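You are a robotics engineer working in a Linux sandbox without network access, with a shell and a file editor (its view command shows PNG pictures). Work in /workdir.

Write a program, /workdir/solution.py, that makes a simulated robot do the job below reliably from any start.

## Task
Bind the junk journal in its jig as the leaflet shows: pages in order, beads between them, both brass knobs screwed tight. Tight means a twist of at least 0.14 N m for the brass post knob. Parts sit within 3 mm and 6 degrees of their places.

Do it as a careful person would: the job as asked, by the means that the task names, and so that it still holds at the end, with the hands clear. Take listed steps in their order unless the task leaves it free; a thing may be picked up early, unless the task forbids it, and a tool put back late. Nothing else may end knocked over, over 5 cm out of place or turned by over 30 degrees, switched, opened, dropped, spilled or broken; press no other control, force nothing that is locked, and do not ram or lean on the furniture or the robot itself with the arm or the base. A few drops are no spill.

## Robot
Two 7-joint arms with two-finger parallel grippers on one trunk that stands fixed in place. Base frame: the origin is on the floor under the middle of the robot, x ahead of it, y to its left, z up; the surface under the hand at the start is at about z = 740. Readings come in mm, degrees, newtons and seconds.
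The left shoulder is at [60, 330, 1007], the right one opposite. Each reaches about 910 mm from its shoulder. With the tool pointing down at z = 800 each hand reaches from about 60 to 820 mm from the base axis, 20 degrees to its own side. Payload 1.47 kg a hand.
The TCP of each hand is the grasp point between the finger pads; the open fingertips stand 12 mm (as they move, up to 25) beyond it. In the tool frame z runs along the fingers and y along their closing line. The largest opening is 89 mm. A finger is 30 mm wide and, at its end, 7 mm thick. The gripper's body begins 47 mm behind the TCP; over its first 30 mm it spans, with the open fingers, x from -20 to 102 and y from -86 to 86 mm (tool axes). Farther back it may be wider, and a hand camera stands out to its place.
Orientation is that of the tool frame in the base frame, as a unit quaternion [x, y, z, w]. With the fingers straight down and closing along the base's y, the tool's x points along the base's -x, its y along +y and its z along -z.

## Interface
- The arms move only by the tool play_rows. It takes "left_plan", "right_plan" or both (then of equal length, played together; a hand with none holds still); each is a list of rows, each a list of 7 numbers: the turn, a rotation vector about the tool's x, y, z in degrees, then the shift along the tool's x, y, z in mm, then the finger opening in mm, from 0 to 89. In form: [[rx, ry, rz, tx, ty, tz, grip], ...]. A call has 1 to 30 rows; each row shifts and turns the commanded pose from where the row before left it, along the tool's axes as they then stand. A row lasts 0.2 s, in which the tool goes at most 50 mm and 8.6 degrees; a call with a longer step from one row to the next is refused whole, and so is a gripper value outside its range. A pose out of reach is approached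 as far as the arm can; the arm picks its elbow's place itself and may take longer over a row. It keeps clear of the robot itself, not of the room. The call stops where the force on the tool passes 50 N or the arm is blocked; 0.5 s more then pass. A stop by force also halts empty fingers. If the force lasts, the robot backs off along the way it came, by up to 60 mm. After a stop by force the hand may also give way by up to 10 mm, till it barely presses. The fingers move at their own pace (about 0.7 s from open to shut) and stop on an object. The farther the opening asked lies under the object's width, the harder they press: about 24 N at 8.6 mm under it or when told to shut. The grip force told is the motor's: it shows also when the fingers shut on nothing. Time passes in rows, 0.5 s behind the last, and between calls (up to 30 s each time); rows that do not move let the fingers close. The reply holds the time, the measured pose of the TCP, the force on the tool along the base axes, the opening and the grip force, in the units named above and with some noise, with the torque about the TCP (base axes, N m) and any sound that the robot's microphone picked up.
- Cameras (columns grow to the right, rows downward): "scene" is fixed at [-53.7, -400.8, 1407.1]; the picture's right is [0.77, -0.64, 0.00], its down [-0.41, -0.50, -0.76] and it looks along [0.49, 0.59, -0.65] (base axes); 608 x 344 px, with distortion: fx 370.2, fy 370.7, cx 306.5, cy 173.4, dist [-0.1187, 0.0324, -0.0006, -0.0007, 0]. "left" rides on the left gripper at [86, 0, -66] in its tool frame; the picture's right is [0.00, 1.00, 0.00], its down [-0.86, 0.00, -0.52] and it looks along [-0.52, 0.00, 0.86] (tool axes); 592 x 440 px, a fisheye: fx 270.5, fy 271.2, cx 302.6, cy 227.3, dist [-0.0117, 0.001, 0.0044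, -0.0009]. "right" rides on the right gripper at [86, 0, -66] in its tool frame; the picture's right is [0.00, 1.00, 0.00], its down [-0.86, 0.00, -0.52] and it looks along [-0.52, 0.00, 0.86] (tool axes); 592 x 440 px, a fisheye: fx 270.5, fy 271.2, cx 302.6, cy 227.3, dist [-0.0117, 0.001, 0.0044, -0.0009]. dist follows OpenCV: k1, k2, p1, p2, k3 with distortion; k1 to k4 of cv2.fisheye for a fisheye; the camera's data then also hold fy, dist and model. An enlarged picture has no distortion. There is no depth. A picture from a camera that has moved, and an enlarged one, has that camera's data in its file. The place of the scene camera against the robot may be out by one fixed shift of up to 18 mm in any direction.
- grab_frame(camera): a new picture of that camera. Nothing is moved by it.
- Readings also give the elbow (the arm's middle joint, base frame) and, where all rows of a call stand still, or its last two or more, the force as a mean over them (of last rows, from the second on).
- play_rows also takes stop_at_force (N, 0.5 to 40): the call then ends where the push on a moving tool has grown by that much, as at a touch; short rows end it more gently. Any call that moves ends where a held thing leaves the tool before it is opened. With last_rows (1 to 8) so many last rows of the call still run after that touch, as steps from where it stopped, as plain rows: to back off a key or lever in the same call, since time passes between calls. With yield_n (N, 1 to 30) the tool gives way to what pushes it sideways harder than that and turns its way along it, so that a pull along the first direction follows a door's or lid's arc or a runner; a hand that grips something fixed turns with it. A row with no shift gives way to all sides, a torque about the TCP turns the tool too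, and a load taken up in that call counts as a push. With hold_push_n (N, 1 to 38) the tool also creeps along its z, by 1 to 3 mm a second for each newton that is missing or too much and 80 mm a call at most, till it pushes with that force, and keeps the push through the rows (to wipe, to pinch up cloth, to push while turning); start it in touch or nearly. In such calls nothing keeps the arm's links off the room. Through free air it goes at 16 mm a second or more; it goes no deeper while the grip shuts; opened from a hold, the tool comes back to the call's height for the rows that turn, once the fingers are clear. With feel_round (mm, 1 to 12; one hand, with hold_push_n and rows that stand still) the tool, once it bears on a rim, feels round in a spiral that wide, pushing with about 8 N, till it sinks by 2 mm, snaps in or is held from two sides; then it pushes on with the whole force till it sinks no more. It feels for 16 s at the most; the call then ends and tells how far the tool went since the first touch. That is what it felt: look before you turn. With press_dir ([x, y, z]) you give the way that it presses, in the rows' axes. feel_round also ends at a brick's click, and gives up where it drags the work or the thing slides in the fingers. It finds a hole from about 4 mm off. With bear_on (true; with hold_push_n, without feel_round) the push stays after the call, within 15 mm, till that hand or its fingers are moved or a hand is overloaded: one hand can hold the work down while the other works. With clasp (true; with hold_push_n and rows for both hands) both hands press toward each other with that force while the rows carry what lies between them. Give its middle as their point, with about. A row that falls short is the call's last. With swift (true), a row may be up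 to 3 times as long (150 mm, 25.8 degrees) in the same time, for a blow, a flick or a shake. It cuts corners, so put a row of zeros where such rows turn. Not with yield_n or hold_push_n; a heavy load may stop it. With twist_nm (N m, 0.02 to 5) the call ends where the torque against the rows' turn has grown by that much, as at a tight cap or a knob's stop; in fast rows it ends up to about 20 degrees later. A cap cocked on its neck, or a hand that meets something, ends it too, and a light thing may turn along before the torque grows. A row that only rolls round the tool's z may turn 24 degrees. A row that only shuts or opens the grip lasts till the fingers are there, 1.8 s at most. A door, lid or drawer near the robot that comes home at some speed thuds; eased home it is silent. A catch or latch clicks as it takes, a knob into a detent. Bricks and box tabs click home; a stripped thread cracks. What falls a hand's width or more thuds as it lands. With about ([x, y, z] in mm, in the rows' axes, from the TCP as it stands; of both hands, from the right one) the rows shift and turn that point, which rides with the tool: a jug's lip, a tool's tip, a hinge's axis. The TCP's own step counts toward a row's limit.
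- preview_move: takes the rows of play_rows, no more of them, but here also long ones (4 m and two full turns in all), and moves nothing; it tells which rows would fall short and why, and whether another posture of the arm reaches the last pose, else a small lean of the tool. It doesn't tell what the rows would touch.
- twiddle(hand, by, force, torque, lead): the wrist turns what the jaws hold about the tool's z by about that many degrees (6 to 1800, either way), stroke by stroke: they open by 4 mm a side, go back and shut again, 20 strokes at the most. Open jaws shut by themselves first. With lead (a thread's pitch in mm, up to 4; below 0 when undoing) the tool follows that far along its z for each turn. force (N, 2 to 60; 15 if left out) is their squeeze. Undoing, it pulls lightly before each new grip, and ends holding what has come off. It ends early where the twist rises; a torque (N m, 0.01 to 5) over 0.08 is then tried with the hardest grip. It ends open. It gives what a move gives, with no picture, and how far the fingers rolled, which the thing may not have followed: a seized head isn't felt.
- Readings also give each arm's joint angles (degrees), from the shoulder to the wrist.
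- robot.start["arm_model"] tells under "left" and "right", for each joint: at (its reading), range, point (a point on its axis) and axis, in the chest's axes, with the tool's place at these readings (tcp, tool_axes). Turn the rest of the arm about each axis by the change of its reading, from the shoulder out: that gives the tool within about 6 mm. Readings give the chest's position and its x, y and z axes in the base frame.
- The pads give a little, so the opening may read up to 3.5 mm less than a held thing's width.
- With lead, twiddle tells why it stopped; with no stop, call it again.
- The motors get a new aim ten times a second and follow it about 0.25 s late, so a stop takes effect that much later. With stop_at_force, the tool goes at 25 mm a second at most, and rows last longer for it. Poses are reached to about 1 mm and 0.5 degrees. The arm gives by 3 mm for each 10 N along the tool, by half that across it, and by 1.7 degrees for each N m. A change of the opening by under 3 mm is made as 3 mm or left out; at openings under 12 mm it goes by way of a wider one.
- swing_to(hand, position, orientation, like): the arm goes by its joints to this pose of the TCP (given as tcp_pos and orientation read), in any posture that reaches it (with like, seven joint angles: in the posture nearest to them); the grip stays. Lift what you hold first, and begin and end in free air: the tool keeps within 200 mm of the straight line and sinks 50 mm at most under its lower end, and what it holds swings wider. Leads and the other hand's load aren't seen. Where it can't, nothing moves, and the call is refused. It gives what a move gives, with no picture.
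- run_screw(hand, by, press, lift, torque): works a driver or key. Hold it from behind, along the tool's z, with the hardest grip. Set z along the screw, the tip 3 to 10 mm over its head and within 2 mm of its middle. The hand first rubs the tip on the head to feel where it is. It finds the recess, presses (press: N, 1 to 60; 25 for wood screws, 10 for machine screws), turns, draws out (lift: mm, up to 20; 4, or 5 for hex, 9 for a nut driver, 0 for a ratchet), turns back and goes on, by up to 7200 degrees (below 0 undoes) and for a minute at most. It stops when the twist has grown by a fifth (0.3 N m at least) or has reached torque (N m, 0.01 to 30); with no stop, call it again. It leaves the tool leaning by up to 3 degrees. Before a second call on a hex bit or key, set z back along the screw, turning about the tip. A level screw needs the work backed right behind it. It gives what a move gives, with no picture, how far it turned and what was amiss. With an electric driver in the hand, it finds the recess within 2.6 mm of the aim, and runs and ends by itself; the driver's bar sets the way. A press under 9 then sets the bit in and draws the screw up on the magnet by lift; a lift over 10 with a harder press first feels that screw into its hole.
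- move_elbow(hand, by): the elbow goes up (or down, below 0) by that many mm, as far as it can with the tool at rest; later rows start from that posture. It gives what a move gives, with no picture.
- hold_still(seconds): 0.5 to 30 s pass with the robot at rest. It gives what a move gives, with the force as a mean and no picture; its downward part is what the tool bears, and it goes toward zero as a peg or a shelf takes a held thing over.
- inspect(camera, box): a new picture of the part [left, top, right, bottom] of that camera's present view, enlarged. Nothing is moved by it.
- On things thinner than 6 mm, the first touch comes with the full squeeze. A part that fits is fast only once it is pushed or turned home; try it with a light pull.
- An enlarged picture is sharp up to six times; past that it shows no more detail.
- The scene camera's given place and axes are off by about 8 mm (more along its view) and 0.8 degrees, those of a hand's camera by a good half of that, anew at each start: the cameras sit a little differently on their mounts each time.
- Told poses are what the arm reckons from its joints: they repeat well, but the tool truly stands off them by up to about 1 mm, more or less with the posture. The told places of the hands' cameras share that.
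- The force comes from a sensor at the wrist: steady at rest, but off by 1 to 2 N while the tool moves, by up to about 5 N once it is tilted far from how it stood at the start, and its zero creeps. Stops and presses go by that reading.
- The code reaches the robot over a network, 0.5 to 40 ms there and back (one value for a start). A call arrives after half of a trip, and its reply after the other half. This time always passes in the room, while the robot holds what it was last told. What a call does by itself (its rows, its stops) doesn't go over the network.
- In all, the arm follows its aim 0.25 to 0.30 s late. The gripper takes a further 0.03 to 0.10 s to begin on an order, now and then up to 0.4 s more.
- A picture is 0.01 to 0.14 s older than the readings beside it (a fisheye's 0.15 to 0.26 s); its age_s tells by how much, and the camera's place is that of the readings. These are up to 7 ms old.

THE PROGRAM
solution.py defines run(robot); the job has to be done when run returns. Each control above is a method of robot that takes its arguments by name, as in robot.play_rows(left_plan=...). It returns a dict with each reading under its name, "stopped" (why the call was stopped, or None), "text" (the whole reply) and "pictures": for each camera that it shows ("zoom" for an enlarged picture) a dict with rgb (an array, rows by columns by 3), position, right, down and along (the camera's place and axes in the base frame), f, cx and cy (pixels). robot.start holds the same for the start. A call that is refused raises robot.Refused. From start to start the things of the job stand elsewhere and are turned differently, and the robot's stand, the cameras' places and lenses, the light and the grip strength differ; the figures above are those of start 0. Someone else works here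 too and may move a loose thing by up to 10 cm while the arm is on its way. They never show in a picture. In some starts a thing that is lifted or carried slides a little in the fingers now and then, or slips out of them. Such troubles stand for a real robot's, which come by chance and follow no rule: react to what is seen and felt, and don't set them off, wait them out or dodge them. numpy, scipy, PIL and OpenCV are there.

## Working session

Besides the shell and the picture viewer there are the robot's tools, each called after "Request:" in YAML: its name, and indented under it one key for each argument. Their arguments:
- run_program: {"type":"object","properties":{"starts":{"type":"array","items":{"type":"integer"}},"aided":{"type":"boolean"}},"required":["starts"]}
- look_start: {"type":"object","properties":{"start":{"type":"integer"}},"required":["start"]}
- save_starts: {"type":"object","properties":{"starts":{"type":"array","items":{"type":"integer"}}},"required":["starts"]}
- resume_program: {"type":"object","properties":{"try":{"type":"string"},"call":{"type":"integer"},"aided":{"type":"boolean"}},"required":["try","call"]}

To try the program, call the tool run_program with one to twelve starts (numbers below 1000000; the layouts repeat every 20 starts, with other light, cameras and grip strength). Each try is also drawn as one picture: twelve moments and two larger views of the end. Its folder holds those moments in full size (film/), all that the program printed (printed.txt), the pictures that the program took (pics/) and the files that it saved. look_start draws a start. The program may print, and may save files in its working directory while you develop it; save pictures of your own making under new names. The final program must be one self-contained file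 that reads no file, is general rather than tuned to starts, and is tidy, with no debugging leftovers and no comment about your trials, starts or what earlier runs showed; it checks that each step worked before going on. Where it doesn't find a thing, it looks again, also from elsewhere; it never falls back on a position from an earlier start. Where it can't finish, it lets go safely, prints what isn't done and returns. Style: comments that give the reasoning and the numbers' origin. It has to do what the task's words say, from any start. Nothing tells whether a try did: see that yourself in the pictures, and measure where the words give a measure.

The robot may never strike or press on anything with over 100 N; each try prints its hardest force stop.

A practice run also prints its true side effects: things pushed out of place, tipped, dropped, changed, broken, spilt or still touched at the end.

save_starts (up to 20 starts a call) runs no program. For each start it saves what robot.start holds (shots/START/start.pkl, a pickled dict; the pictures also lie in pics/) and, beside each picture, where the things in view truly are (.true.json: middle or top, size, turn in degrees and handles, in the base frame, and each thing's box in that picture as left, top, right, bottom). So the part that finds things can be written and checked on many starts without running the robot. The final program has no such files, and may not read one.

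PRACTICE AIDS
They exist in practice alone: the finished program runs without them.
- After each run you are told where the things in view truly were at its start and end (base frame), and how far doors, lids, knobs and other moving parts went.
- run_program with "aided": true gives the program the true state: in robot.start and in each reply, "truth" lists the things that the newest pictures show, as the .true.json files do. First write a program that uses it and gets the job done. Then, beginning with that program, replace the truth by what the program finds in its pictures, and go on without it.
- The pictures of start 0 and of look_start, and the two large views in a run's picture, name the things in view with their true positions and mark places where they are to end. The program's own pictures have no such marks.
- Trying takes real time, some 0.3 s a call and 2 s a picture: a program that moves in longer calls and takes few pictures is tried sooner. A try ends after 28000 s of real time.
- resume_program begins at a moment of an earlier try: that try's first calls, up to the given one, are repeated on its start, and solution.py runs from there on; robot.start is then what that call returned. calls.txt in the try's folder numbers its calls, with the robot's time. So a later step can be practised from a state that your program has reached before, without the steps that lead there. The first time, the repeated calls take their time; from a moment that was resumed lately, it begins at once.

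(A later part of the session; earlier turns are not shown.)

View /workdir/runs/002_start1/pics/000_scene.png

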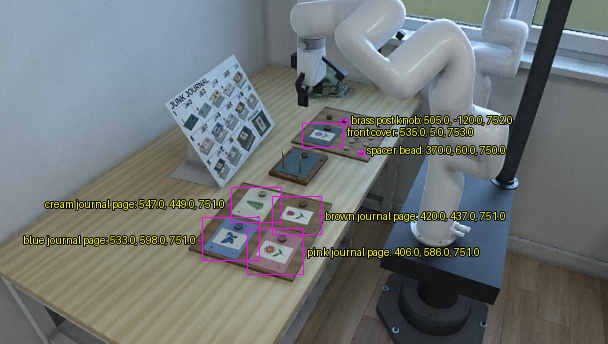

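```bash
cd /workdir; mkdir -p dev view; cat > dev/sheet.py <<'E'
import pickle, numpy as np, cv2
for cam in ['scene','left','right']:
    ims=[pickle.load(open(f'shots/{i}/start.pkl','rb'))['pictures'][cam]['rgb'].copy() for i in range(20)]
    print(cam,set(i.shape for i in ims))
    H,W=ims[0].shape[:2]
    ims=[cv2.resize(i,(W,H)) for i in ims]
    for i,im in enumerate(ims): cv2.putText(im,str(i),(5,25),0,0.9,(255,255,0),2)
    for k in range(0,20,9):
        s=ims[k:k+9]; s+= [np.zeros_like(s[0])]*(9-len(s))
        cv2.imwrite(f'view/sheet_{cam}_{k}.png',np.vstack([np.hstack(s[r*3:r*3+3]) for r in range(3)])[...,::-1])
import json
for i in range(20):
    d=pickle.load(open(f'shots/{i}/start.pkl','rb'))
    print(i,d['left_tcp_pos'],d['right_tcp_pos'],d['chest position'],d['pictures']['scene']['position'],[round(d['pictures'][c]['f']) for c in ('scene','left','right')])
    th={}
    for c in ('scene','left','right'):
        for t in json.load(open(f'shots/{i}/pics/000_{c}.true.json'))['things']:
            th[(t['name'],tuple(t['centre']))]=t
    for k in sorted(th):
        t=th[k]
        if 'bead' not in t['name']: print('    ',t['name'],t['centre'],t['size'],t['yaw'],t['foot_top_z'],{a:b for a,b in t.items() if a not in('name','centre','size','yaw','foot_top_z','box','tilt')})
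    b=[t for k,t in th.items() if 'bead' in k[0]]
    print('    beads',len(b),b[0]['size'] if b else None,[t['centre'][:2] for t in b])
E
python3 dev/sheet.py
```

```text
scene {(344, 608, 3)}
left {(440, 592, 3)}
right {(440, 592, 3)}
0 [435.8, 154.9, 1059.5] [429.8, -173.6, 1029.5] [0.1, -0.1, 1007.1] [ -53.7 -400.8 1407.1] [370, 270, 270]
     blue journal page [429.0, 568.0, 751.0] [134.0, 99.0, 11.0] -90.0 [746.0, 757.0] {}
     brass post knob [406.0, -119.0, 752.0] [22.0, 22.0, 13.0] 90.0 [746.0, 759.0] {}
     brown journal page [300.0, 418.0, 751.0] [134.0, 99.0, 11.0] -90.0 [746.0, 757.0] {}
     cream journal page [428.0, 418.0, 751.0] [134.0, 99.0, 11.0] -90.0 [746.0, 757.0] {}
     front cover [436.0, 6.0, 753.0] [140.0, 105.0, 14.0] -90.0 [746.0, 760.0] {}
     pink journal page [301.0, 568.0, 751.0] [134.0, 99.0, 11.0] -90.0 [746.0, 757.0] {}
    beads 10 [19.0, 19.0, 9.0] [[272.0, 62.0], [275.0, 23.0], [271.0, -42.0], [271.0, -94.0], [284.0, -161.0], [324.0, 61.0], [340.0, 3.0], [323.0, -43.0], [323.0, -95.0], [322.0, -147.0]]
1 [488.7, 215.4, 1000.4] [429.9, -172.7, 1013.2] [-0.0, 0.1, 1006.9] [   6.7 1247.4 1516.5] [423, 270, 270]
     blue journal page [533.0, 598.0, 751.0] [134.0, 99.0, 11.0] -85.0 [746.0, 757.0] {}
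     brass post knob [505.0, -120.0, 752.0] [22.0, 22.0, 13.0] 90.0 [746.0, 759.0] {}
     brown journal page [420.0, 437.0, 751.0] [134.0, 99.0, 11.0] -85.0 [746.0, 757.0] {}
     cream journal page [547.0, 449.0, 751.0] [134.0, 99.0, 11.0] -85.0 [746.0, 757.0] {}
     front cover [535.0, 5.0, 753.0] [140.0, 105.0, 14.0] -90.0 [746.0, 760.0] {}
     pink journal page [406.0, 586.0, 751.0] [134.0, 99.0, 11.0] -85.0 [746.0, 757.0] {}
    beads 10 [19.0, 19.0, 9.0] [[370.0, 60.0], [370.0, 8.0], [370.0, -44.0], [370.0, -96.0], [370.0, -148.0], [422.0, 60.0], [422.0, 8.0], [417.0, -27.0], [422.0, -96.0], [422.0, -148.0]]
2 [439.4, 145.5, 996.2] [475.8, -242.3, 1011.4] [0.1, -0.1, 1006.9] [ -14.5  894.1 1422.2] [324, 270, 270]
     blue journal page [443.0, 566.0, 751.0] [134.0, 99.0, 11.0] -100.0 [746.0, 757.0] {}
     brass post knob [405.0, -120.0, 752.0] [22.0, 22.0, 13.0] 90.0 [746.0, 759.0] {}
     brown journal page [292.0, 439.0, 751.0] [134.0, 99.0, 11.0] -100.0 [746.0, 757.0] {}
     cream journal page [418.0, 418.0, 751.0] [134.0, 99.0, 11.0] -100.0 [746.0, 757.0] {}
     front cover [435.0, 5.0, 753.0] [140.0, 105.0, 14.0] -90.0 [746.0, 760.0] {}
     pink journal page [317.0, 587.0, 751.0] [134.0, 99.0, 11.0] -100.0 [746.0, 757.0] {}
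    beads 10 [19.0, 19.0, 9.0] [[270.0, 60.0], [270.0, 8.0], [270.0, -44.0], [253.0, -94.0], [270.0, -148.0], [322.0, 60.0], [322.0, 8.0], [322.0, -44.0], [322.0, -96.0], [322.0, -148.0]]
3 [372.5, 121.0, 1094.9] [425.9, -294.3, 1008.1] [-0.0, -0.1, 1007.2] [ -85.7 -318.7 1566.9] [423, 270, 270]
     blue journal page [474.0, 552.0, 751.0] [134.0, 99.0, 11.0] -85.0 [746.0, 757.0] {}
     brass post knob [455.0, -170.0, 752.0] [22.0, 22.0, 13.0] 90.0 [746.0, 759.0] {}
     brown journal page [359.0, 392.0, 751.0] [134.0, 99.0, 11.0] -85.0 [746.0, 757.0] {}
     cream journal page [486.0, 402.0, 751.0] [134.0, 99.0, 11.0] -85.0 [746.0, 757.0] {}
     front cover [485.0, -45.0, 753.0] [140.0, 105.0, 14.0] -90.0 [746.0, 760.0] {}
     pink journal page [346.0, 541.0, 751.0] [134.0, 99.0, 11.0] -85.0 [746.0, 757.0] {}
    beads 10 [19.0, 19.0, 9.0] [[320.0, 10.0], [310.0, -33.0], [320.0, -94.0], [320.0, -146.0], [320.0, -198.0], [361.0, 23.0], [372.0, -42.0], [372.0, -94.0], [372.0, -146.0], [372.0, -198.0]]
4 [462.1, 25.4, 1090.2] [405.5, -456.4, 1068.7] [0.1, -0.0, 1006.9] [ 230.1 -495.5 1696.3] [408, 270, 270]
     blue journal page [528.0, 454.0, 751.0] [134.0, 99.0, 11.0] -88.0 [746.0, 757.0] {}
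     brass post knob [505.0, -270.0, 752.0] [22.0, 22.0, 13.0] 90.0 [746.0, 759.0] {}
     brown journal page [404.0, 300.0, 751.0] [134.0, 99.0, 11.0] -88.0 [746.0, 757.0] {}
     cream journal page [532.0, 304.0, 751.0] [134.0, 99.0, 11.0] -88.0 [746.0, 757.0] {}
     front cover [535.0, -145.0, 753.0] [140.0, 105.0, 14.0] -90.0 [746.0, 760.0] {}
     pink journal page [400.0, 450.0, 751.0] [134.0, 99.0, 11.0] -88.0 [746.0, 757.0] {}
    beads 10 [19.0, 19.0, 9.0] [[370.0, -90.0], [370.0, -142.0], [370.0, -194.0], [388.0, -238.0], [370.0, -298.0], [422.0, -90.0], [422.0, -142.0], [422.0, -194.0], [422.0, -246.0], [422.0, -298.0]]
5 [461.5, -22.4, 1088.3] [428.4, -493.6, 1037.8] [0.0, 0.1, 1007.0] [ 261.4  980.9 1783.8] [410, 270, 270]
     blue journal page [459.0, 431.0, 751.0] [134.0, 99.0, 11.0] -88.0 [746.0, 757.0] {}
     brass post knob [474.0, -268.0, 752.0] [22.0, 22.0, 13.0] -152.0 [746.0, 759.0] {}
     brown journal page [336.0, 277.0, 751.0] [134.0, 99.0, 11.0] -88.0 [746.0, 757.0] {}
     cream journal page [463.0, 281.0, 751.0] [134.0, 99.0, 11.0] -88.0 [746.0, 757.0] {}
     front cover [484.0, -179.0, 753.0] [140.0, 105.0, 14.0] -179.0 [746.0, 760.0] {}
     pink journal page [331.0, 427.0, 751.0] [134.0, 99.0, 11.0] -88.0 [746.0, 757.0] {}
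    beads 10 [19.0, 19.0, 9.0] [[320.0, -90.0], [336.0, -157.0], [320.0, -194.0], [320.0, -246.0], [320.0, -298.0], [385.0, -94.0], [372.0, -142.0], [372.0, -194.0], [372.0, -246.0], [368.0, -279.0]]
6 [389.8, 35.2, 1090.0] [438.3, -353.8, 1015.6] [0.1, 0.2, 1007.0] [  42.  -443.4 1601.9] [418, 270, 270]
     blue journal page [468.0, 516.0, 751.0] [134.0, 99.0, 11.0] -80.0 [746.0, 757.0] {}
     brass post knob [456.0, -218.0, 752.0] [22.0, 22.0, 13.0] 90.0 [746.0, 759.0] {}
     brown journal page [367.0, 347.0, 751.0] [134.0, 99.0, 11.0] -80.0 [746.0, 757.0] {}
     cream journal page [494.0, 368.0, 751.0] [134.0, 99.0, 11.0] -80.0 [746.0, 757.0] {}
     front cover [487.0, -94.0, 753.0] [140.0, 105.0, 14.0] -90.0 [746.0, 760.0] {}
     pink journal page [342.0, 495.0, 751.0] [134.0, 99.0, 11.0] -80.0 [746.0, 757.0] {}
    beads 10 [19.0, 19.0, 9.0] [[322.0, -38.0], [322.0, -90.0], [321.0, -142.0], [321.0, -194.0], [321.0, -246.0], [362.0, -22.0], [362.0, -102.0], [373.0, -142.0], [373.0, -194.0], [373.0, -246.0]]
7 [438.1, 148.9, 992.3] [415.3, -205.2, 1045.2] [0.1, -0.0, 1007.2] [-140.4 -264.7 1346.6] [423, 270, 270]
     blue journal page [573.0, 585.0, 751.0] [134.0, 99.0, 11.0] -90.0 [746.0, 757.0] {}
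     brass post knob [555.0, -120.0, 752.0] [22.0, 22.0, 13.0] 90.0 [746.0, 759.0] {}
     brown journal page [446.0, 434.0, 751.0] [134.0, 99.0, 11.0] -90.0 [746.0, 757.0] {}
     cream journal page [574.0, 435.0, 751.0] [134.0, 99.0, 11.0] -90.0 [746.0, 757.0] {}
     front cover [585.0, 5.0, 753.0] [140.0, 105.0, 14.0] -90.0 [746.0, 760.0] {}
     pink journal page [445.0, 584.0, 751.0] [134.0, 99.0, 11.0] -90.0 [746.0, 757.0] {}
    beads 10 [19.0, 19.0, 9.0] [[414.0, 47.0], [420.0, 8.0], [420.0, -44.0], [420.0, -96.0], [420.0, -148.0], [472.0, 60.0], [477.0, -3.0], [472.0, -44.0], [472.0, -96.0], [472.0, -148.0]]
8 [460.6, 45.7, 997.1] [399.8, -332.6, 1042.2] [-0.0, -0.1, 1007.1] [ 202.2  678.6 1606.1] [344, 270, 270]
     blue journal page [496.0, 471.0, 751.0] [134.0, 99.0, 11.0] -91.0 [746.0, 757.0] {}
     brass post knob [455.0, -220.0, 752.0] [22.0, 22.0, 13.0] 90.0 [746.0, 759.0] {}
     brown journal page [365.0, 324.0, 751.0] [134.0, 99.0, 11.0] -91.0 [746.0, 757.0] {}
     cream journal page [493.0, 321.0, 751.0] [134.0, 99.0, 11.0] -91.0 [746.0, 757.0] {}
     front cover [485.0, -95.0, 753.0] [140.0, 105.0, 14.0] -90.0 [746.0, 760.0] {}
     pink journal page [368.0, 474.0, 751.0] [134.0, 99.0, 11.0] -91.0 [746.0, 757.0] {}
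    beads 10 [19.0, 19.0, 9.0] [[320.0, -40.0], [320.0, -92.0], [320.0, -144.0], [320.0, -196.0], [320.0, -248.0], [371.0, -25.0], [372.0, -92.0], [372.0, -144.0], [368.0, -182.0], [372.0, -248.0]]
9 [462.7, -0.1, 1092.4] [358.3, -293.0, 1097.7] [0.1, -0.1, 1006.9] [ -98.1 -453.7 1363.5] [423, 270, 270]
     blue journal page [537.0, 412.0, 751.0] [134.0, 99.0, 11.0] -87.0 [746.0, 757.0] {}
     brass post knob [505.0, -270.0, 752.0] [22.0, 22.0, 13.0] 90.0 [746.0, 759.0] {}
     brown journal page [417.0, 255.0, 751.0] [134.0, 99.0, 11.0] -87.0 [746.0, 757.0] {}
     cream journal page [545.0, 262.0, 751.0] [134.0, 99.0, 11.0] -87.0 [746.0, 757.0] {}
     front cover [535.0, -145.0, 753.0] [140.0, 105.0, 14.0] -90.0 [746.0, 760.0] {}
     pink journal page [409.0, 405.0, 751.0] [134.0, 99.0, 11.0] -87.0 [746.0, 757.0] {}
    beads 10 [19.0, 19.0, 9.0] [[370.0, -90.0], [386.0, -149.0], [370.0, -194.0], [370.0, -246.0], [370.0, -298.0], [422.0, -90.0], [422.0, -142.0], [422.0, -194.0], [422.0, -246.0], [422.0, -298.0]]
10 [388.3, 51.1, 1059.2] [408.6, -283.8, 1026.5] [0.0, 0.1, 1007.0] [  78.7 -454.4 1528.6] [404, 270, 270]
     blue journal page [491.0, 508.0, 751.0] [134.0, 99.0, 11.0] -91.0 [746.0, 757.0] {}
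     brass post knob [455.0, -170.0, 752.0] [22.0, 22.0, 13.0] 90.0 [746.0, 759.0] {}
     brown journal page [359.0, 361.0, 751.0] [134.0, 99.0, 11.0] -91.0 [746.0, 757.0] {}
     cream journal page [487.0, 358.0, 751.0] [134.0, 99.0, 11.0] -91.0 [746.0, 757.0] {}
     front cover [485.0, -65.0, 753.0] [140.0, 105.0, 14.0] -73.0 [746.0, 760.0] {}
     pink journal page [363.0, 511.0, 751.0] [134.0, 99.0, 11.0] -91.0 [746.0, 757.0] {}
    beads 10 [19.0, 19.0, 9.0] [[320.0, 10.0], [320.0, -42.0], [320.0, -94.0], [320.0, -146.0], [320.0, -198.0], [372.0, 10.0], [372.0, -42.0], [372.0, -94.0], [372.0, -146.0], [372.0, -198.0]]
11 [461.8, 30.5, 1006.8] [391.1, -355.5, 1046.8] [0.0, 0.0, 1006.9] [ -71.6 1040.3 1670.3] [423, 270, 270]
     blue journal page [474.0, 498.0, 751.0] [134.0, 99.0, 11.0] -85.0 [746.0, 757.0] {}
     brass post knob [455.0, -220.0, 752.0] [22.0, 22.0, 13.0] 90.0 [746.0, 759.0] {}
     brown journal page [360.0, 337.0, 751.0] [134.0, 99.0, 11.0] -85.0 [746.0, 757.0] {}
     cream journal page [487.0, 348.0, 751.0] [134.0, 99.0, 11.0] -85.0 [746.0, 757.0] {}
     front cover [485.0, -95.0, 753.0] [140.0, 105.0, 14.0] -90.0 [746.0, 760.0] {}
     pink journal page [347.0, 486.0, 751.0] [134.0, 99.0, 11.0] -85.0 [746.0, 757.0] {}
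    beads 10 [19.0, 19.0, 9.0] [[320.0, -40.0], [335.0, -77.0], [320.0, -144.0], [320.0, -196.0], [320.0, -248.0], [372.0, -40.0], [372.0, -92.0], [372.0, -144.0], [372.0, -196.0], [392.0, -246.0]]
12 [426.3, 178.7, 1076.2] [442.6, -247.8, 1079.3] [-0.0, -0.0, 1006.9] [  -7.  -507.3 1426.7] [423, 270, 270]
     blue journal page [439.0, 583.0, 751.0] [134.0, 99.0, 11.0] -92.0 [746.0, 757.0] {}
     brass post knob [396.0, -117.0, 752.0] [22.0, 22.0, 13.0] 92.0 [746.0, 759.0] {}
     brown journal page [307.0, 436.0, 751.0] [134.0, 99.0, 11.0] -92.0 [746.0, 757.0] {}
     cream journal page [435.0, 433.0, 751.0] [134.0, 99.0, 11.0] -92.0 [746.0, 757.0] {}
     front cover [421.0, 9.0, 753.0] [140.0, 105.0, 14.0] -88.0 [746.0, 760.0] {}
     pink journal page [311.0, 586.0, 751.0] [134.0, 99.0, 11.0] -92.0 [746.0, 757.0] {}
    beads 10 [19.0, 19.0, 9.0] [[254.0, 57.0], [240.0, -1.0], [258.0, -47.0], [260.0, -99.0], [262.0, -136.0], [306.0, 59.0], [308.0, 7.0], [310.0, -45.0], [312.0, -97.0], [314.0, -149.0]]
13 [489.2, 108.5, 990.5] [403.7, -225.9, 1073.1] [-0.1, 0.1, 1006.9] [  89.  -279.2 1644.5] [347, 270, 270]
     blue journal page [433.0, 533.0, 751.0] [134.0, 99.0, 11.0] -94.0 [746.0, 757.0] {}
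     brass post knob [405.0, -170.0, 752.0] [22.0, 22.0, 13.0] 90.0 [746.0, 759.0] {}
     brown journal page [295.0, 392.0, 751.0] [134.0, 99.0, 11.0] -94.0 [746.0, 757.0] {}
     cream journal page [422.0, 383.0, 751.0] [134.0, 99.0, 11.0] -94.0 [746.0, 757.0] {}
     front cover [435.0, -45.0, 753.0] [140.0, 105.0, 14.0] -90.0 [746.0, 760.0] {}
     pink journal page [306.0, 542.0, 751.0] [134.0, 99.0, 11.0] -94.0 [746.0, 757.0] {}
    beads 10 [19.0, 19.0, 9.0] [[270.0, 10.0], [252.0, -31.0], [270.0, -94.0], [270.0, -146.0], [270.0, -198.0], [322.0, 10.0], [322.0, -42.0], [322.0, -94.0], [322.0, -146.0], [322.0, -198.0]]
14 [366.5, 138.4, 1079.6] [426.2, -180.1, 1025.0] [-0.1, -0.1, 1007.0] [-115.7 -260.2 1512.4] [423, 270, 270]
     blue journal page [442.0, 561.0, 751.0] [134.0, 99.0, 11.0] -93.0 [746.0, 757.0] {}
     brass post knob [423.0, -119.0, 752.0] [22.0, 22.0, 13.0] -52.0 [746.0, 759.0] {}
     brown journal page [307.0, 418.0, 751.0] [134.0, 99.0, 11.0] -93.0 [746.0, 757.0] {}
     cream journal page [435.0, 411.0, 751.0] [134.0, 99.0, 11.0] -93.0 [746.0, 757.0] {}
     front cover [434.0, -4.0, 753.0] [140.0, 105.0, 14.0] -89.0 [746.0, 760.0] {}
     pink journal page [315.0, 568.0, 751.0] [134.0, 99.0, 11.0] -93.0 [746.0, 757.0] {}
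    beads 10 [19.0, 19.0, 9.0] [[277.0, 36.0], [269.0, -3.0], [269.0, -55.0], [270.0, -107.0], [271.0, -159.0], [320.0, 50.0], [321.0, -2.0], [321.0, -54.0], [322.0, -106.0], [323.0, -158.0]]
15 [380.0, 94.9, 1092.8] [426.8, -179.5, 1046.9] [0.0, 0.0, 1006.9] [ -13.7 -389.5 1438.1] [423, 270, 270]
     blue journal page [485.0, 591.0, 751.0] [134.0, 99.0, 11.0] -84.0 [746.0, 757.0] {}
     brass post knob [439.0, -118.0, 752.0] [22.0, 22.0, 13.0] -116.0 [746.0, 759.0] {}
     brown journal page [373.0, 429.0, 751.0] [134.0, 99.0, 11.0] -84.0 [746.0, 757.0] {}
     cream journal page [500.0, 442.0, 751.0] [134.0, 99.0, 11.0] -84.0 [746.0, 757.0] {}
     front cover [482.0, 2.0, 753.0] [140.0, 105.0, 14.0] -89.0 [746.0, 760.0] {}
     pink journal page [358.0, 578.0, 751.0] [134.0, 99.0, 11.0] -84.0 [746.0, 757.0] {}
    beads 10 [19.0, 19.0, 9.0] [[316.0, 54.0], [317.0, 2.0], [318.0, -50.0], [319.0, -102.0], [320.0, -154.0], [351.0, 69.0], [369.0, 3.0], [370.0, -49.0], [360.0, -110.0], [372.0, -153.0]]
16 [454.6, 86.2, 995.6] [420.9, -309.7, 1007.9] [0.0, -0.0, 1006.9] [ -77.2 -414.8 1441.4] [423, 270, 270]
     blue journal page [585.0, 555.0, 751.0] [134.0, 99.0, 11.0] -90.0 [746.0, 757.0] {}
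     brass post knob [540.0, -169.0, 752.0] [22.0, 22.0, 13.0] 88.0 [746.0, 759.0] {}
     brown journal page [458.0, 404.0, 751.0] [134.0, 99.0, 11.0] -90.0 [746.0, 757.0] {}
     cream journal page [586.0, 405.0, 751.0] [134.0, 99.0, 11.0] -90.0 [746.0, 757.0] {}
     front cover [573.0, -45.0, 753.0] [140.0, 105.0, 14.0] -92.0 [746.0, 760.0] {}
     pink journal page [457.0, 554.0, 751.0] [134.0, 99.0, 11.0] -90.0 [746.0, 757.0] {}
    beads 10 [19.0, 19.0, 9.0] [[423.0, 7.0], [408.0, -38.0], [407.0, -90.0], [410.0, -154.0], [404.0, -194.0], [462.0, 13.0], [457.0, -55.0], [455.0, -106.0], [457.0, -143.0], [456.0, -195.0]]
17 [476.9, 240.1, 997.7] [434.6, -159.6, 1041.6] [0.0, 0.0, 1007.0] [ -55.  -314.9 1494.4] [388, 270, 270]
     blue journal page [432.0, 643.0, 751.0] [134.0, 99.0, 11.0] -97.0 [746.0, 757.0] {}
     brass post knob [405.0, -70.0, 752.0] [22.0, 22.0, 13.0] 90.0 [746.0, 759.0] {}
     brown journal page [288.0, 509.0, 751.0] [134.0, 99.0, 11.0] -97.0 [746.0, 757.0] {}
     cream journal page [415.0, 494.0, 751.0] [134.0, 99.0, 11.0] -97.0 [746.0, 757.0] {}
     front cover [435.0, 55.0, 753.0] [140.0, 105.0, 14.0] -90.0 [746.0, 760.0] {}
     pink journal page [305.0, 658.0, 751.0] [134.0, 99.0, 11.0] -97.0 [746.0, 757.0] {}
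    beads 10 [19.0, 19.0, 9.0] [[270.0, 110.0], [270.0, 58.0], [270.0, 6.0], [285.0, -41.0], [270.0, -98.0], [322.0, 110.0], [317.0, 47.0], [322.0, 6.0], [322.0, -46.0], [333.0, -84.0]]
18 [462.5, 18.6, 1058.8] [358.6, -395.6, 1096.9] [-0.0, 0.1, 1007.0] [ 151.1  873.  1372.4] [326, 270, 270]
     blue journal page [448.0, 478.0, 751.0] [134.0, 99.0, 11.0] -91.0 [746.0, 757.0] {}
     brass post knob [405.0, -220.0, 752.0] [22.0, 22.0, 13.0] 90.0 [746.0, 759.0] {}
     brown journal page [317.0, 330.0, 751.0] [134.0, 99.0, 11.0] -91.0 [746.0, 757.0] {}
     cream journal page [445.0, 328.0, 751.0] [134.0, 99.0, 11.0] -91.0 [746.0, 757.0] {}
     front cover [401.0, -109.0, 753.0] [140.0, 105.0, 14.0] 93.0 [746.0, 760.0] {}
     pink journal page [320.0, 480.0, 751.0] [134.0, 99.0, 11.0] -91.0 [746.0, 757.0] {}
    beads 10 [19.0, 19.0, 9.0] [[270.0, -40.0], [270.0, -92.0], [270.0, -144.0], [270.0, -196.0], [270.0, -248.0], [312.0, -54.0], [322.0, -92.0], [322.0, -144.0], [322.0, -196.0], [322.0, -248.0]]
19 [437.6, 150.0, 1010.3] [444.5, -231.0, 1061.2] [0.0, -0.1, 1006.8] [ -61.3 -260.6 1621.6] [384, 270, 270]
     blue journal page [416.0, 594.0, 751.0] [134.0, 99.0, 11.0] -89.0 [746.0, 757.0] {}
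     brass post knob [405.0, -120.0, 752.0] [22.0, 22.0, 13.0] 90.0 [746.0, 759.0] {}
     brown journal page [290.0, 442.0, 751.0] [134.0, 99.0, 11.0] -89.0 [746.0, 757.0] {}
     cream journal page [418.0, 444.0, 751.0] [134.0, 99.0, 11.0] -89.0 [746.0, 757.0] {}
     front cover [435.0, 5.0, 753.0] [140.0, 105.0, 14.0] -90.0 [746.0, 760.0] {}
     pink journal page [288.0, 592.0, 751.0] [134.0, 99.0, 11.0] -89.0 [746.0, 757.0] {}
    beads 10 [19.0, 19.0, 9.0] [[252.0, 64.0], [270.0, 8.0], [270.0, -44.0], [270.0, -96.0], [261.0, -157.0], [322.0, 60.0], [322.0, 8.0], [322.0, -44.0], [306.0, -102.0], [322.0, -148.0]]
```

View /workdir/view/sheet_left_0.png

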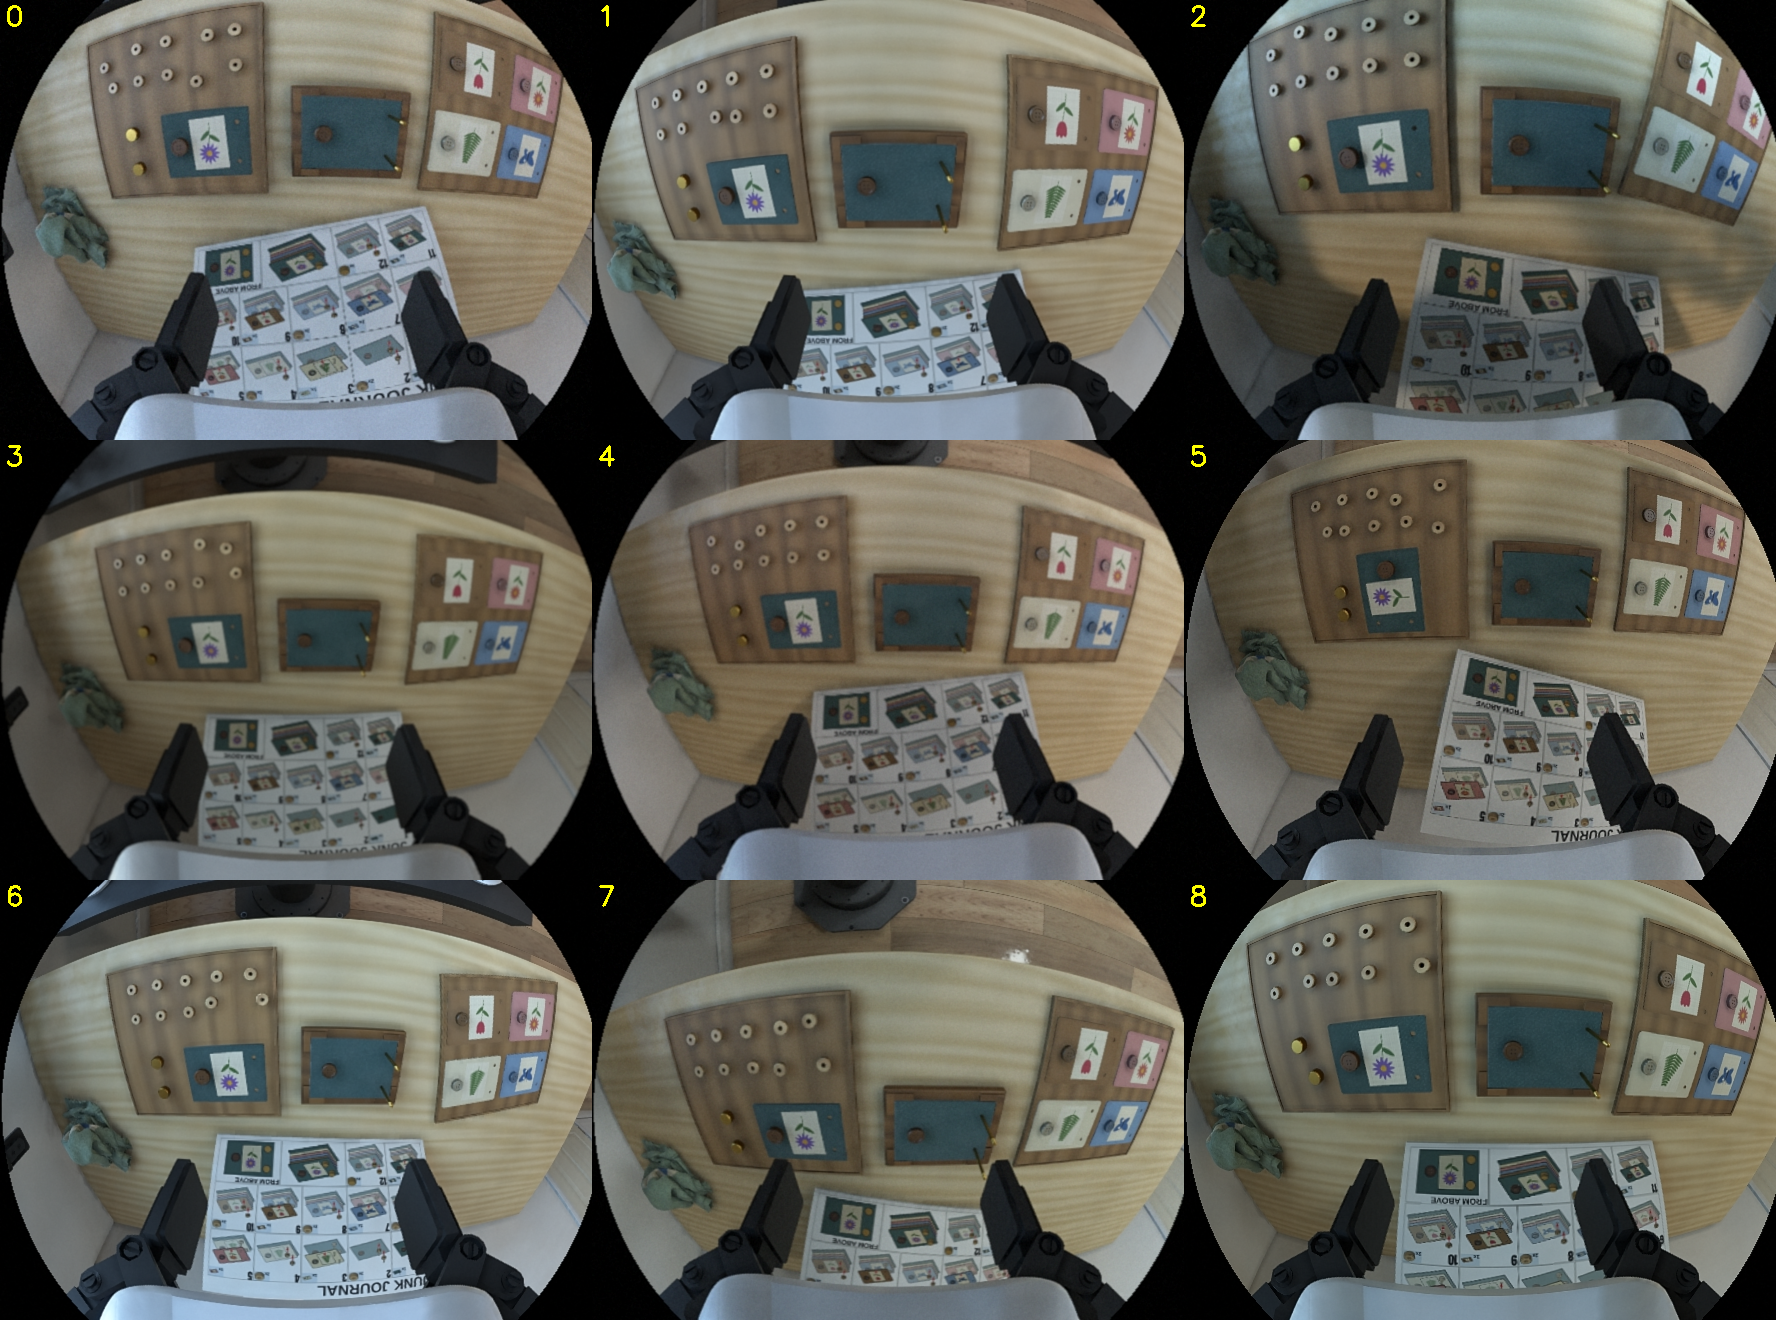

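View /workdir/view/sheet_scene_0.png

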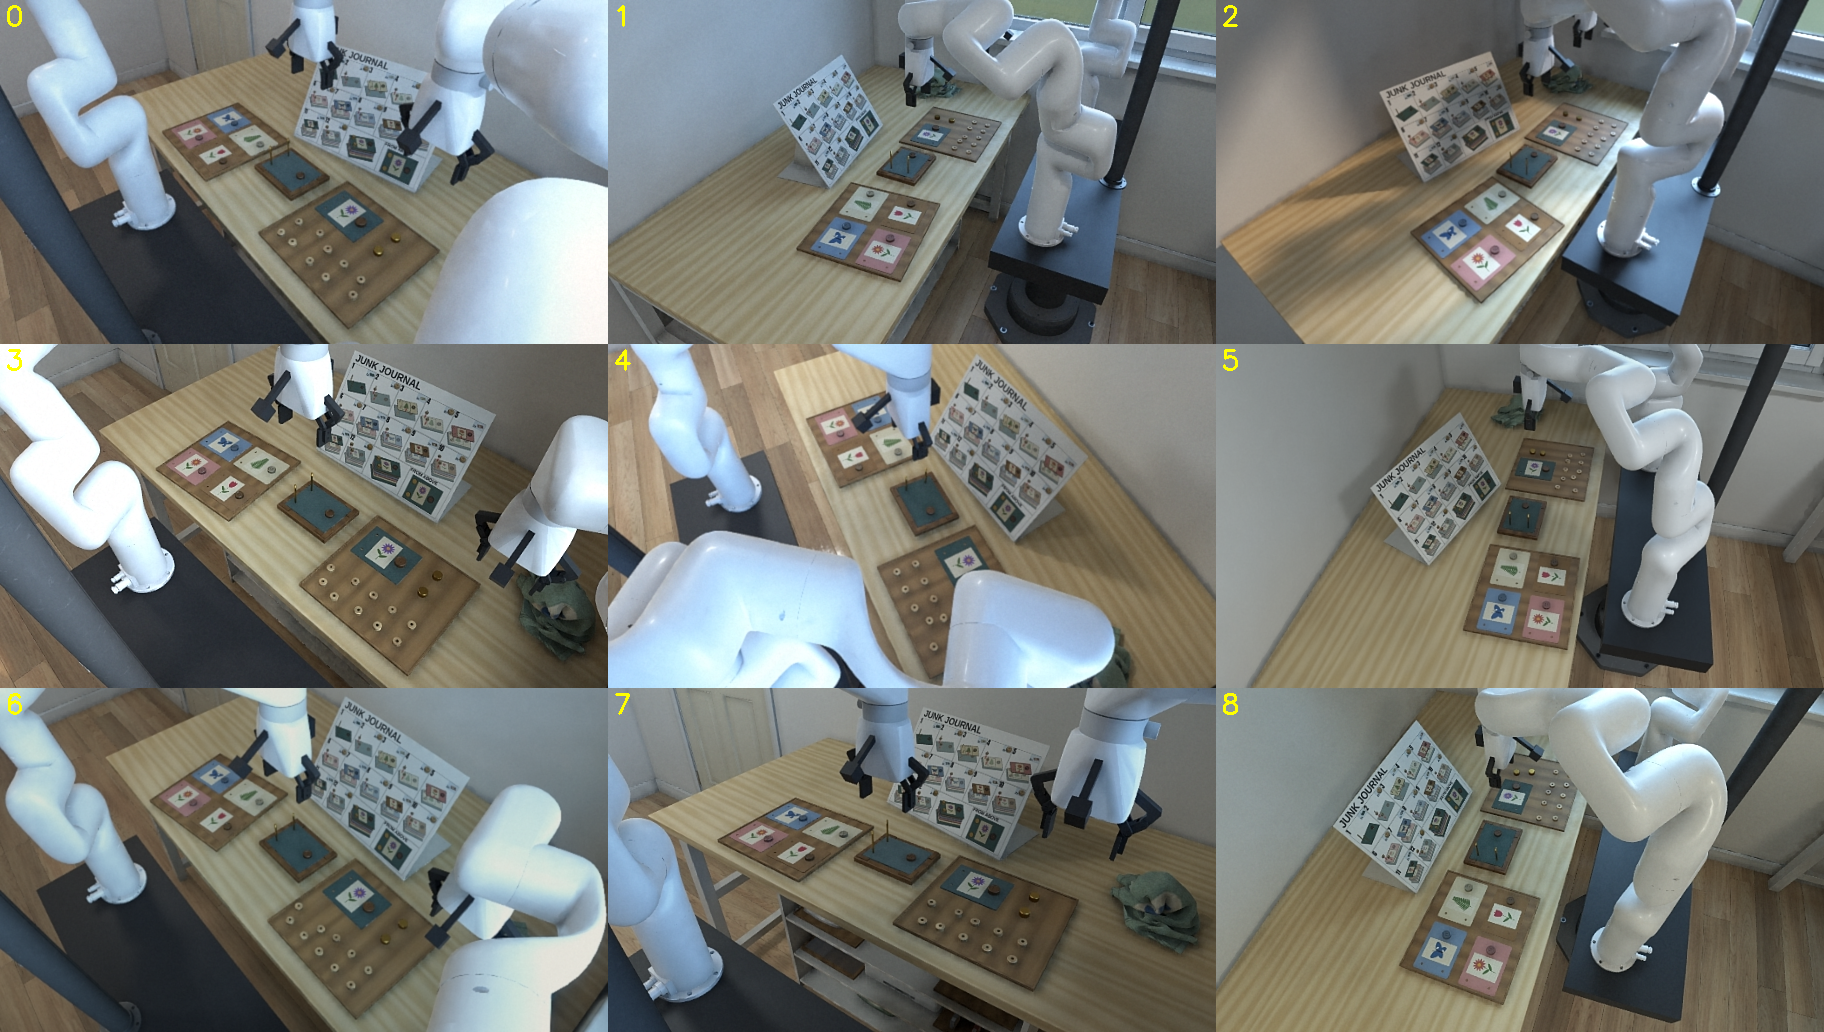

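```bash
cd /workdir; cat > dev/base.py <<'E'
import numpy as np, cv2, pickle
from scipy.spatial.transform import Rotation as Rot
DOWN = np.array([[-1.,0,0],[0,1,0],[0,0,-1]])
def tool(yaw=0., pitch=0.):
    # pitch>0 : fingers lean forward (+x before yaw)
    return Rot.from_euler('z',yaw,degrees=True).as_matrix() @ Rot.from_euler('y',-pitch,degrees=True).as_matrix() @ DOWN
class Bot:
    def __init__(s, robot):
        s.r=robot; s.last=dict(robot.start); s.grip={'left':89.,'right':89.}; s.n=0
    def upd(s,rep):
        s.last.update(rep); return rep
    def pose(s,h):
        return np.array(s.last[h+'_tcp_pos'],float), Rot.from_quat(s.last[h+'_orientation']).as_matrix()
    def rows(s,h,p1,R1,grip,step=45.,astep=8.):
        p0,R0=s.pose(h); p1=np.array(p1,float)
        rv=Rot.from_matrix(R0.T@R1).as_rotvec()
        n=int(max(1,np.ceil(np.linalg.norm(p1-p0)/step),np.ceil(np.degrees(np.linalg.norm(rv))/astep)))
        out=[];R=R0
        for i in range(n):
            out.append([*np.degrees(rv/n),*(R.T@(p1-p0)/n),grip]); R=R@Rot.from_rotvec(rv/n).as_matrix()
        return [[float(v) for v in r] for r in out]
    def move(s,h,p,R=None,grip=None,step=45.,**kw):
        if R is None: R=s.pose(h)[1]
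        if grip is not None: s.grip[h]=grip
        rows=s.rows(h,p,R,s.grip[h],step)
        for i in range(0,len(rows),30):
            rep=s.upd(s.r.play_rows(**{h+'_plan':rows[i:i+30]},**kw))
        q,Q=s.pose(h)
        print('move',h,np.round(p,1),'err',np.round(q-p,2),np.round(np.degrees(Rot.from_matrix(Q@R.T).as_rotvec()),2),rep['stopped'],'F',rep[h+'_force'],'w',rep[h+'_grip_width'],'t',rep['t'])
        return rep
    def save(s,name,rep):
        pickle.dump(rep,open(name+'.pkl','wb'))
    def grab(s,cam,name):
        rep=s.upd(s.r.grab_frame(camera=cam)); s.save(name,rep); return rep
    def zoom(s,cam,box,name):
        rep=s.upd(s.r.inspect(camera=cam,box=box)); s.save(name,rep); return rep
E
cat dev/base.py > solution.py; cat >> solution.py <<'E'
def run(robot):
    b=Bot(robot)
    print(dir(robot))
    rep=b.move('left',[480,200,960],tool(0,25))
    print(rep.keys(), rep['pictures'].keys()); print(rep['text'])
    rep=b.grab('left','a0'); print(rep.keys()); print(rep['text'])
    rep=b.zoom('left',[150,50,450,280],'a1'); print(rep.keys(), rep['text'], {k:(v if k!='rgb' else v.shape) for k,v in rep['pictures']['zoom'].items()})
    b.zoom('scene',[290,40,450,200],'a2')
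    b.move('left',[500,200,900],tool(0,-20))
    b.grab('left','a3')
    b.zoom('left',[200,100,400,280],'a4')
E
```

```text
(no output)
```

Request:
run_program:
  starts: [0]
  aided: true

```text
start 0: the program ran to its end; ended at 3 s after 7 calls; force stops 0; side effects: none; picture: runs/003_start0/film.png
truly, at the start (base frame, mm): spacer bead middle [272.0, 62.0, 750.0], turned -90.0 degrees; spacer bead middle [275.0, 23.0, 750.0], turned 11.0 degrees; cream journal page middle [428.0, 418.0, 751.0], turned -90.0 degrees; spacer bead middle [271.0, -42.0, 750.0], turned -90.0 degrees; spacer bead middle [271.0, -94.0, 750.0], turned -90.0 degrees; pink journal page middle [301.0, 568.0, 751.0], turned -90.0 degrees; spacer bead middle [284.0, -161.0, 750.0], turned 76.0 degrees; spacer bead middle [324.0, 61.0, 750.0], turned -90.0 degrees; blue journal page middle [429.0, 568.0, 751.0], turned -90.0 degrees; spacer bead middle [340.0, 3.0, 750.0], turned 151.0 degrees; spacer bead middle [323.0, -43.0, 750.0], turned -90.0 degrees; brown journal page middle [300.0, 418.0, 751.0], turned -90.0 degrees; spacer bead middle [323.0, -95.0, 750.0], turned -90.0 degrees; spacer bead middle [322.0, -147.0, 750.0], turned -90.0 degrees; front cover middle [436.0, 6.0, 753.0], turned -90.0 degrees; brass post knob middle [406.0, -119.0, 752.0], turned 90.0 degrees
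truly, at the end (base frame, mm): spacer bead middle [272.0, 62.0, 750.0], turned -90.0 degrees; spacer bead middle [275.0, 23.0, 750.0], turned 11.0 degrees; cream journal page middle [428.0, 418.0, 751.0], turned -90.0 degrees; spacer bead middle [271.0, -42.0, 750.0], turned -90.0 degrees; spacer bead middle [271.0, -94.0, 750.0], turned -90.0 degrees; pink journal page middle [301.0, 568.0, 751.0], turned -90.0 degrees; spacer bead middle [284.0, -161.0, 750.0], turned 76.0 degrees; spacer bead middle [324.0, 61.0, 750.0], turned -90.0 degrees; blue journal page middle [429.0, 568.0, 751.0], turned -90.0 degrees; spacer bead middle [340.0, 3.0, 750.0], turned 151.0 degrees; spacer bead middle [323.0, -43.0, 750.0], turned -90.0 degrees; brown journal page middle [300.0, 418.0, 751.0], turned -90.0 degrees; spacer bead middle [323.0, -95.0, 750.0], turned -90.0 degrees; spacer bead middle [322.0, -147.0, 750.0], turned -90.0 degrees; front cover middle [436.0, 6.0, 753.0], turned -90.0 degrees; brass post knob middle [406.0, -119.0, 752.0], turned 90.0 degrees
['Refused', '__class__', '__copy__', '__deepcopy__', '__delattr__', '__dict__', '__dir__', '__doc__', '__eq__', '__firstlineno__', '__format__', '__ge__', '__getattr__', '__getattribute__', '__getstate__', '__gt__', '__hash__', '__init__', '__init_subclass__', '__le__', '__lt__', '__module__', '__ne__', '__new__', '__reduce__', '__reduce_ex__', '__repr__', '__setattr__', '__sizeof__', '__static_attributes__', '__str__', '__subclasshook__', '__weakref__', '_answer', '_n', 'start']
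move left [480 200 960] err [-0.3  0.3 -0.4] [ 0.05  0.04 -0.22] None F [-0.5, 0.2, 0.1] w 88.8 t 1.4
dict_keys(['stopped', 'text', 't', 'left_tcp_pos', 'left_orientation', 'left_force', 'left_wrist_torque', 'left_grip_width', 'left_grasp_force', 'left_joint angles', 'left_elbow', 'right_tcp_pos', 'right_orientation', 'right_force', 'right_wrist_torque', 'right_grip_width', 'right_grasp_force', 'right_joint angles', 'right_elbow', "left joints allow a turn about the tool's z of", 'chest position', 'chest axes', 'truth', 'pictures']) dict_keys([])
t: 1.4
left_tcp_pos: [479.7, 200.3, 959.6]
left_orientation: [0.002, 0.976, 0.0, 0.216]
left_force: [-0.5, 0.2, 0.1]
left_wrist_torque: [0.0, -0.04, -0.01]
left_grip_width: 88.8
left_grasp_force: 0.2
left_joint angles: [54.4, -22.9, -34.1, 144.7, -37.1, 35.9, -133.3]
left_elbow: [41.1, 407.0, 1293.9]
right_tcp_pos: [429.6, -173.7, 1029.5]
right_orientation: [0.001, 1.0, -0.001, 0.0]
right_force: [-0.1, -0.2, 0.3]
right_wrist_torque: [0.03, 0.0, 0.0]
right_grip_width: 88.8
right_grasp_force: 0.1
right_joint angles: [82.2, -25.1, -49.7, 121.4, -19.5, 76.3, -139.8]
right_elbow: [87.0, -428.1, 1287.0]
left joints allow a turn about the tool's z of: [60.0, -360.0]
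chest position: [-0.0, -0.0, 1007.1]
chest axes: [[1.0, 0.0, 0.0001], [0.0, 1.0, -0.0002], [-0.0001, 0.0002, 1.0]]
dict_keys(['stopped', 'text', 'taken', 'truth', 'pictures'])
taken
dict_keys(['stopped', 'text', '1.45 times; it has an f, cx and cy of its own', 'truth', 'pictures']) 1.45 times; it has an f, cx and cy of its own {'position': array([374.2, 199.9, 983.5]), 'right': array([3.5e-03, 1.0e+00, 3.0e-04]), 'down': array([ 0.5586, -0.0023,  0.8294]), 'along': array([ 0.8294, -0.0028, -0.5586]), 'f': 391.6, 'cx': 302.6, 'cy': 427.8, 'age_s': 0.158, 'rgb': (592, 592, 3)}
move left [500 200 900] err [ 0.3 -0.3  0.2] [ 0.13 -0.08  0.09] None F [-0.2, 0.1, 0.6] w 88.8 t 3.4
```

```bash
cd /workdir; ls -R runs/003_start0; cat runs/003_start0/calls.txt
```

```text
runs/003_start0:
a0.pkl
a1.pkl
a2.pkl
a3.pkl
a4.pkl
calls.txt
film
film.png
pics
printed.txt
solution.py

runs/003_start0/film:
00_0s.png
01_0s.png
02_0s.png
03_0s.png
04_0s.png
05_0s.png
06_3s.png
07_3s.png
08_3s.png
09_3s.png
10_3s.png
11_3s.png

runs/003_start0/pics:
000_left.json
000_left.png
000_right.json
000_right.png
000_scene.json
000_scene.png
002_left.json
002_left.png
003_zoom.json
003_zoom.png
004_zoom.json
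004_zoom.png
006_left.json
006_left.png
007_zoom.json
007_zoom.png
1 1.4 s play_rows
2 1.4 s grab_frame
3 1.4 s inspect
4 1.5 s inspect
5 3.4 s play_rows
6 3.4 s grab_frame
7 3.4 s inspect
```

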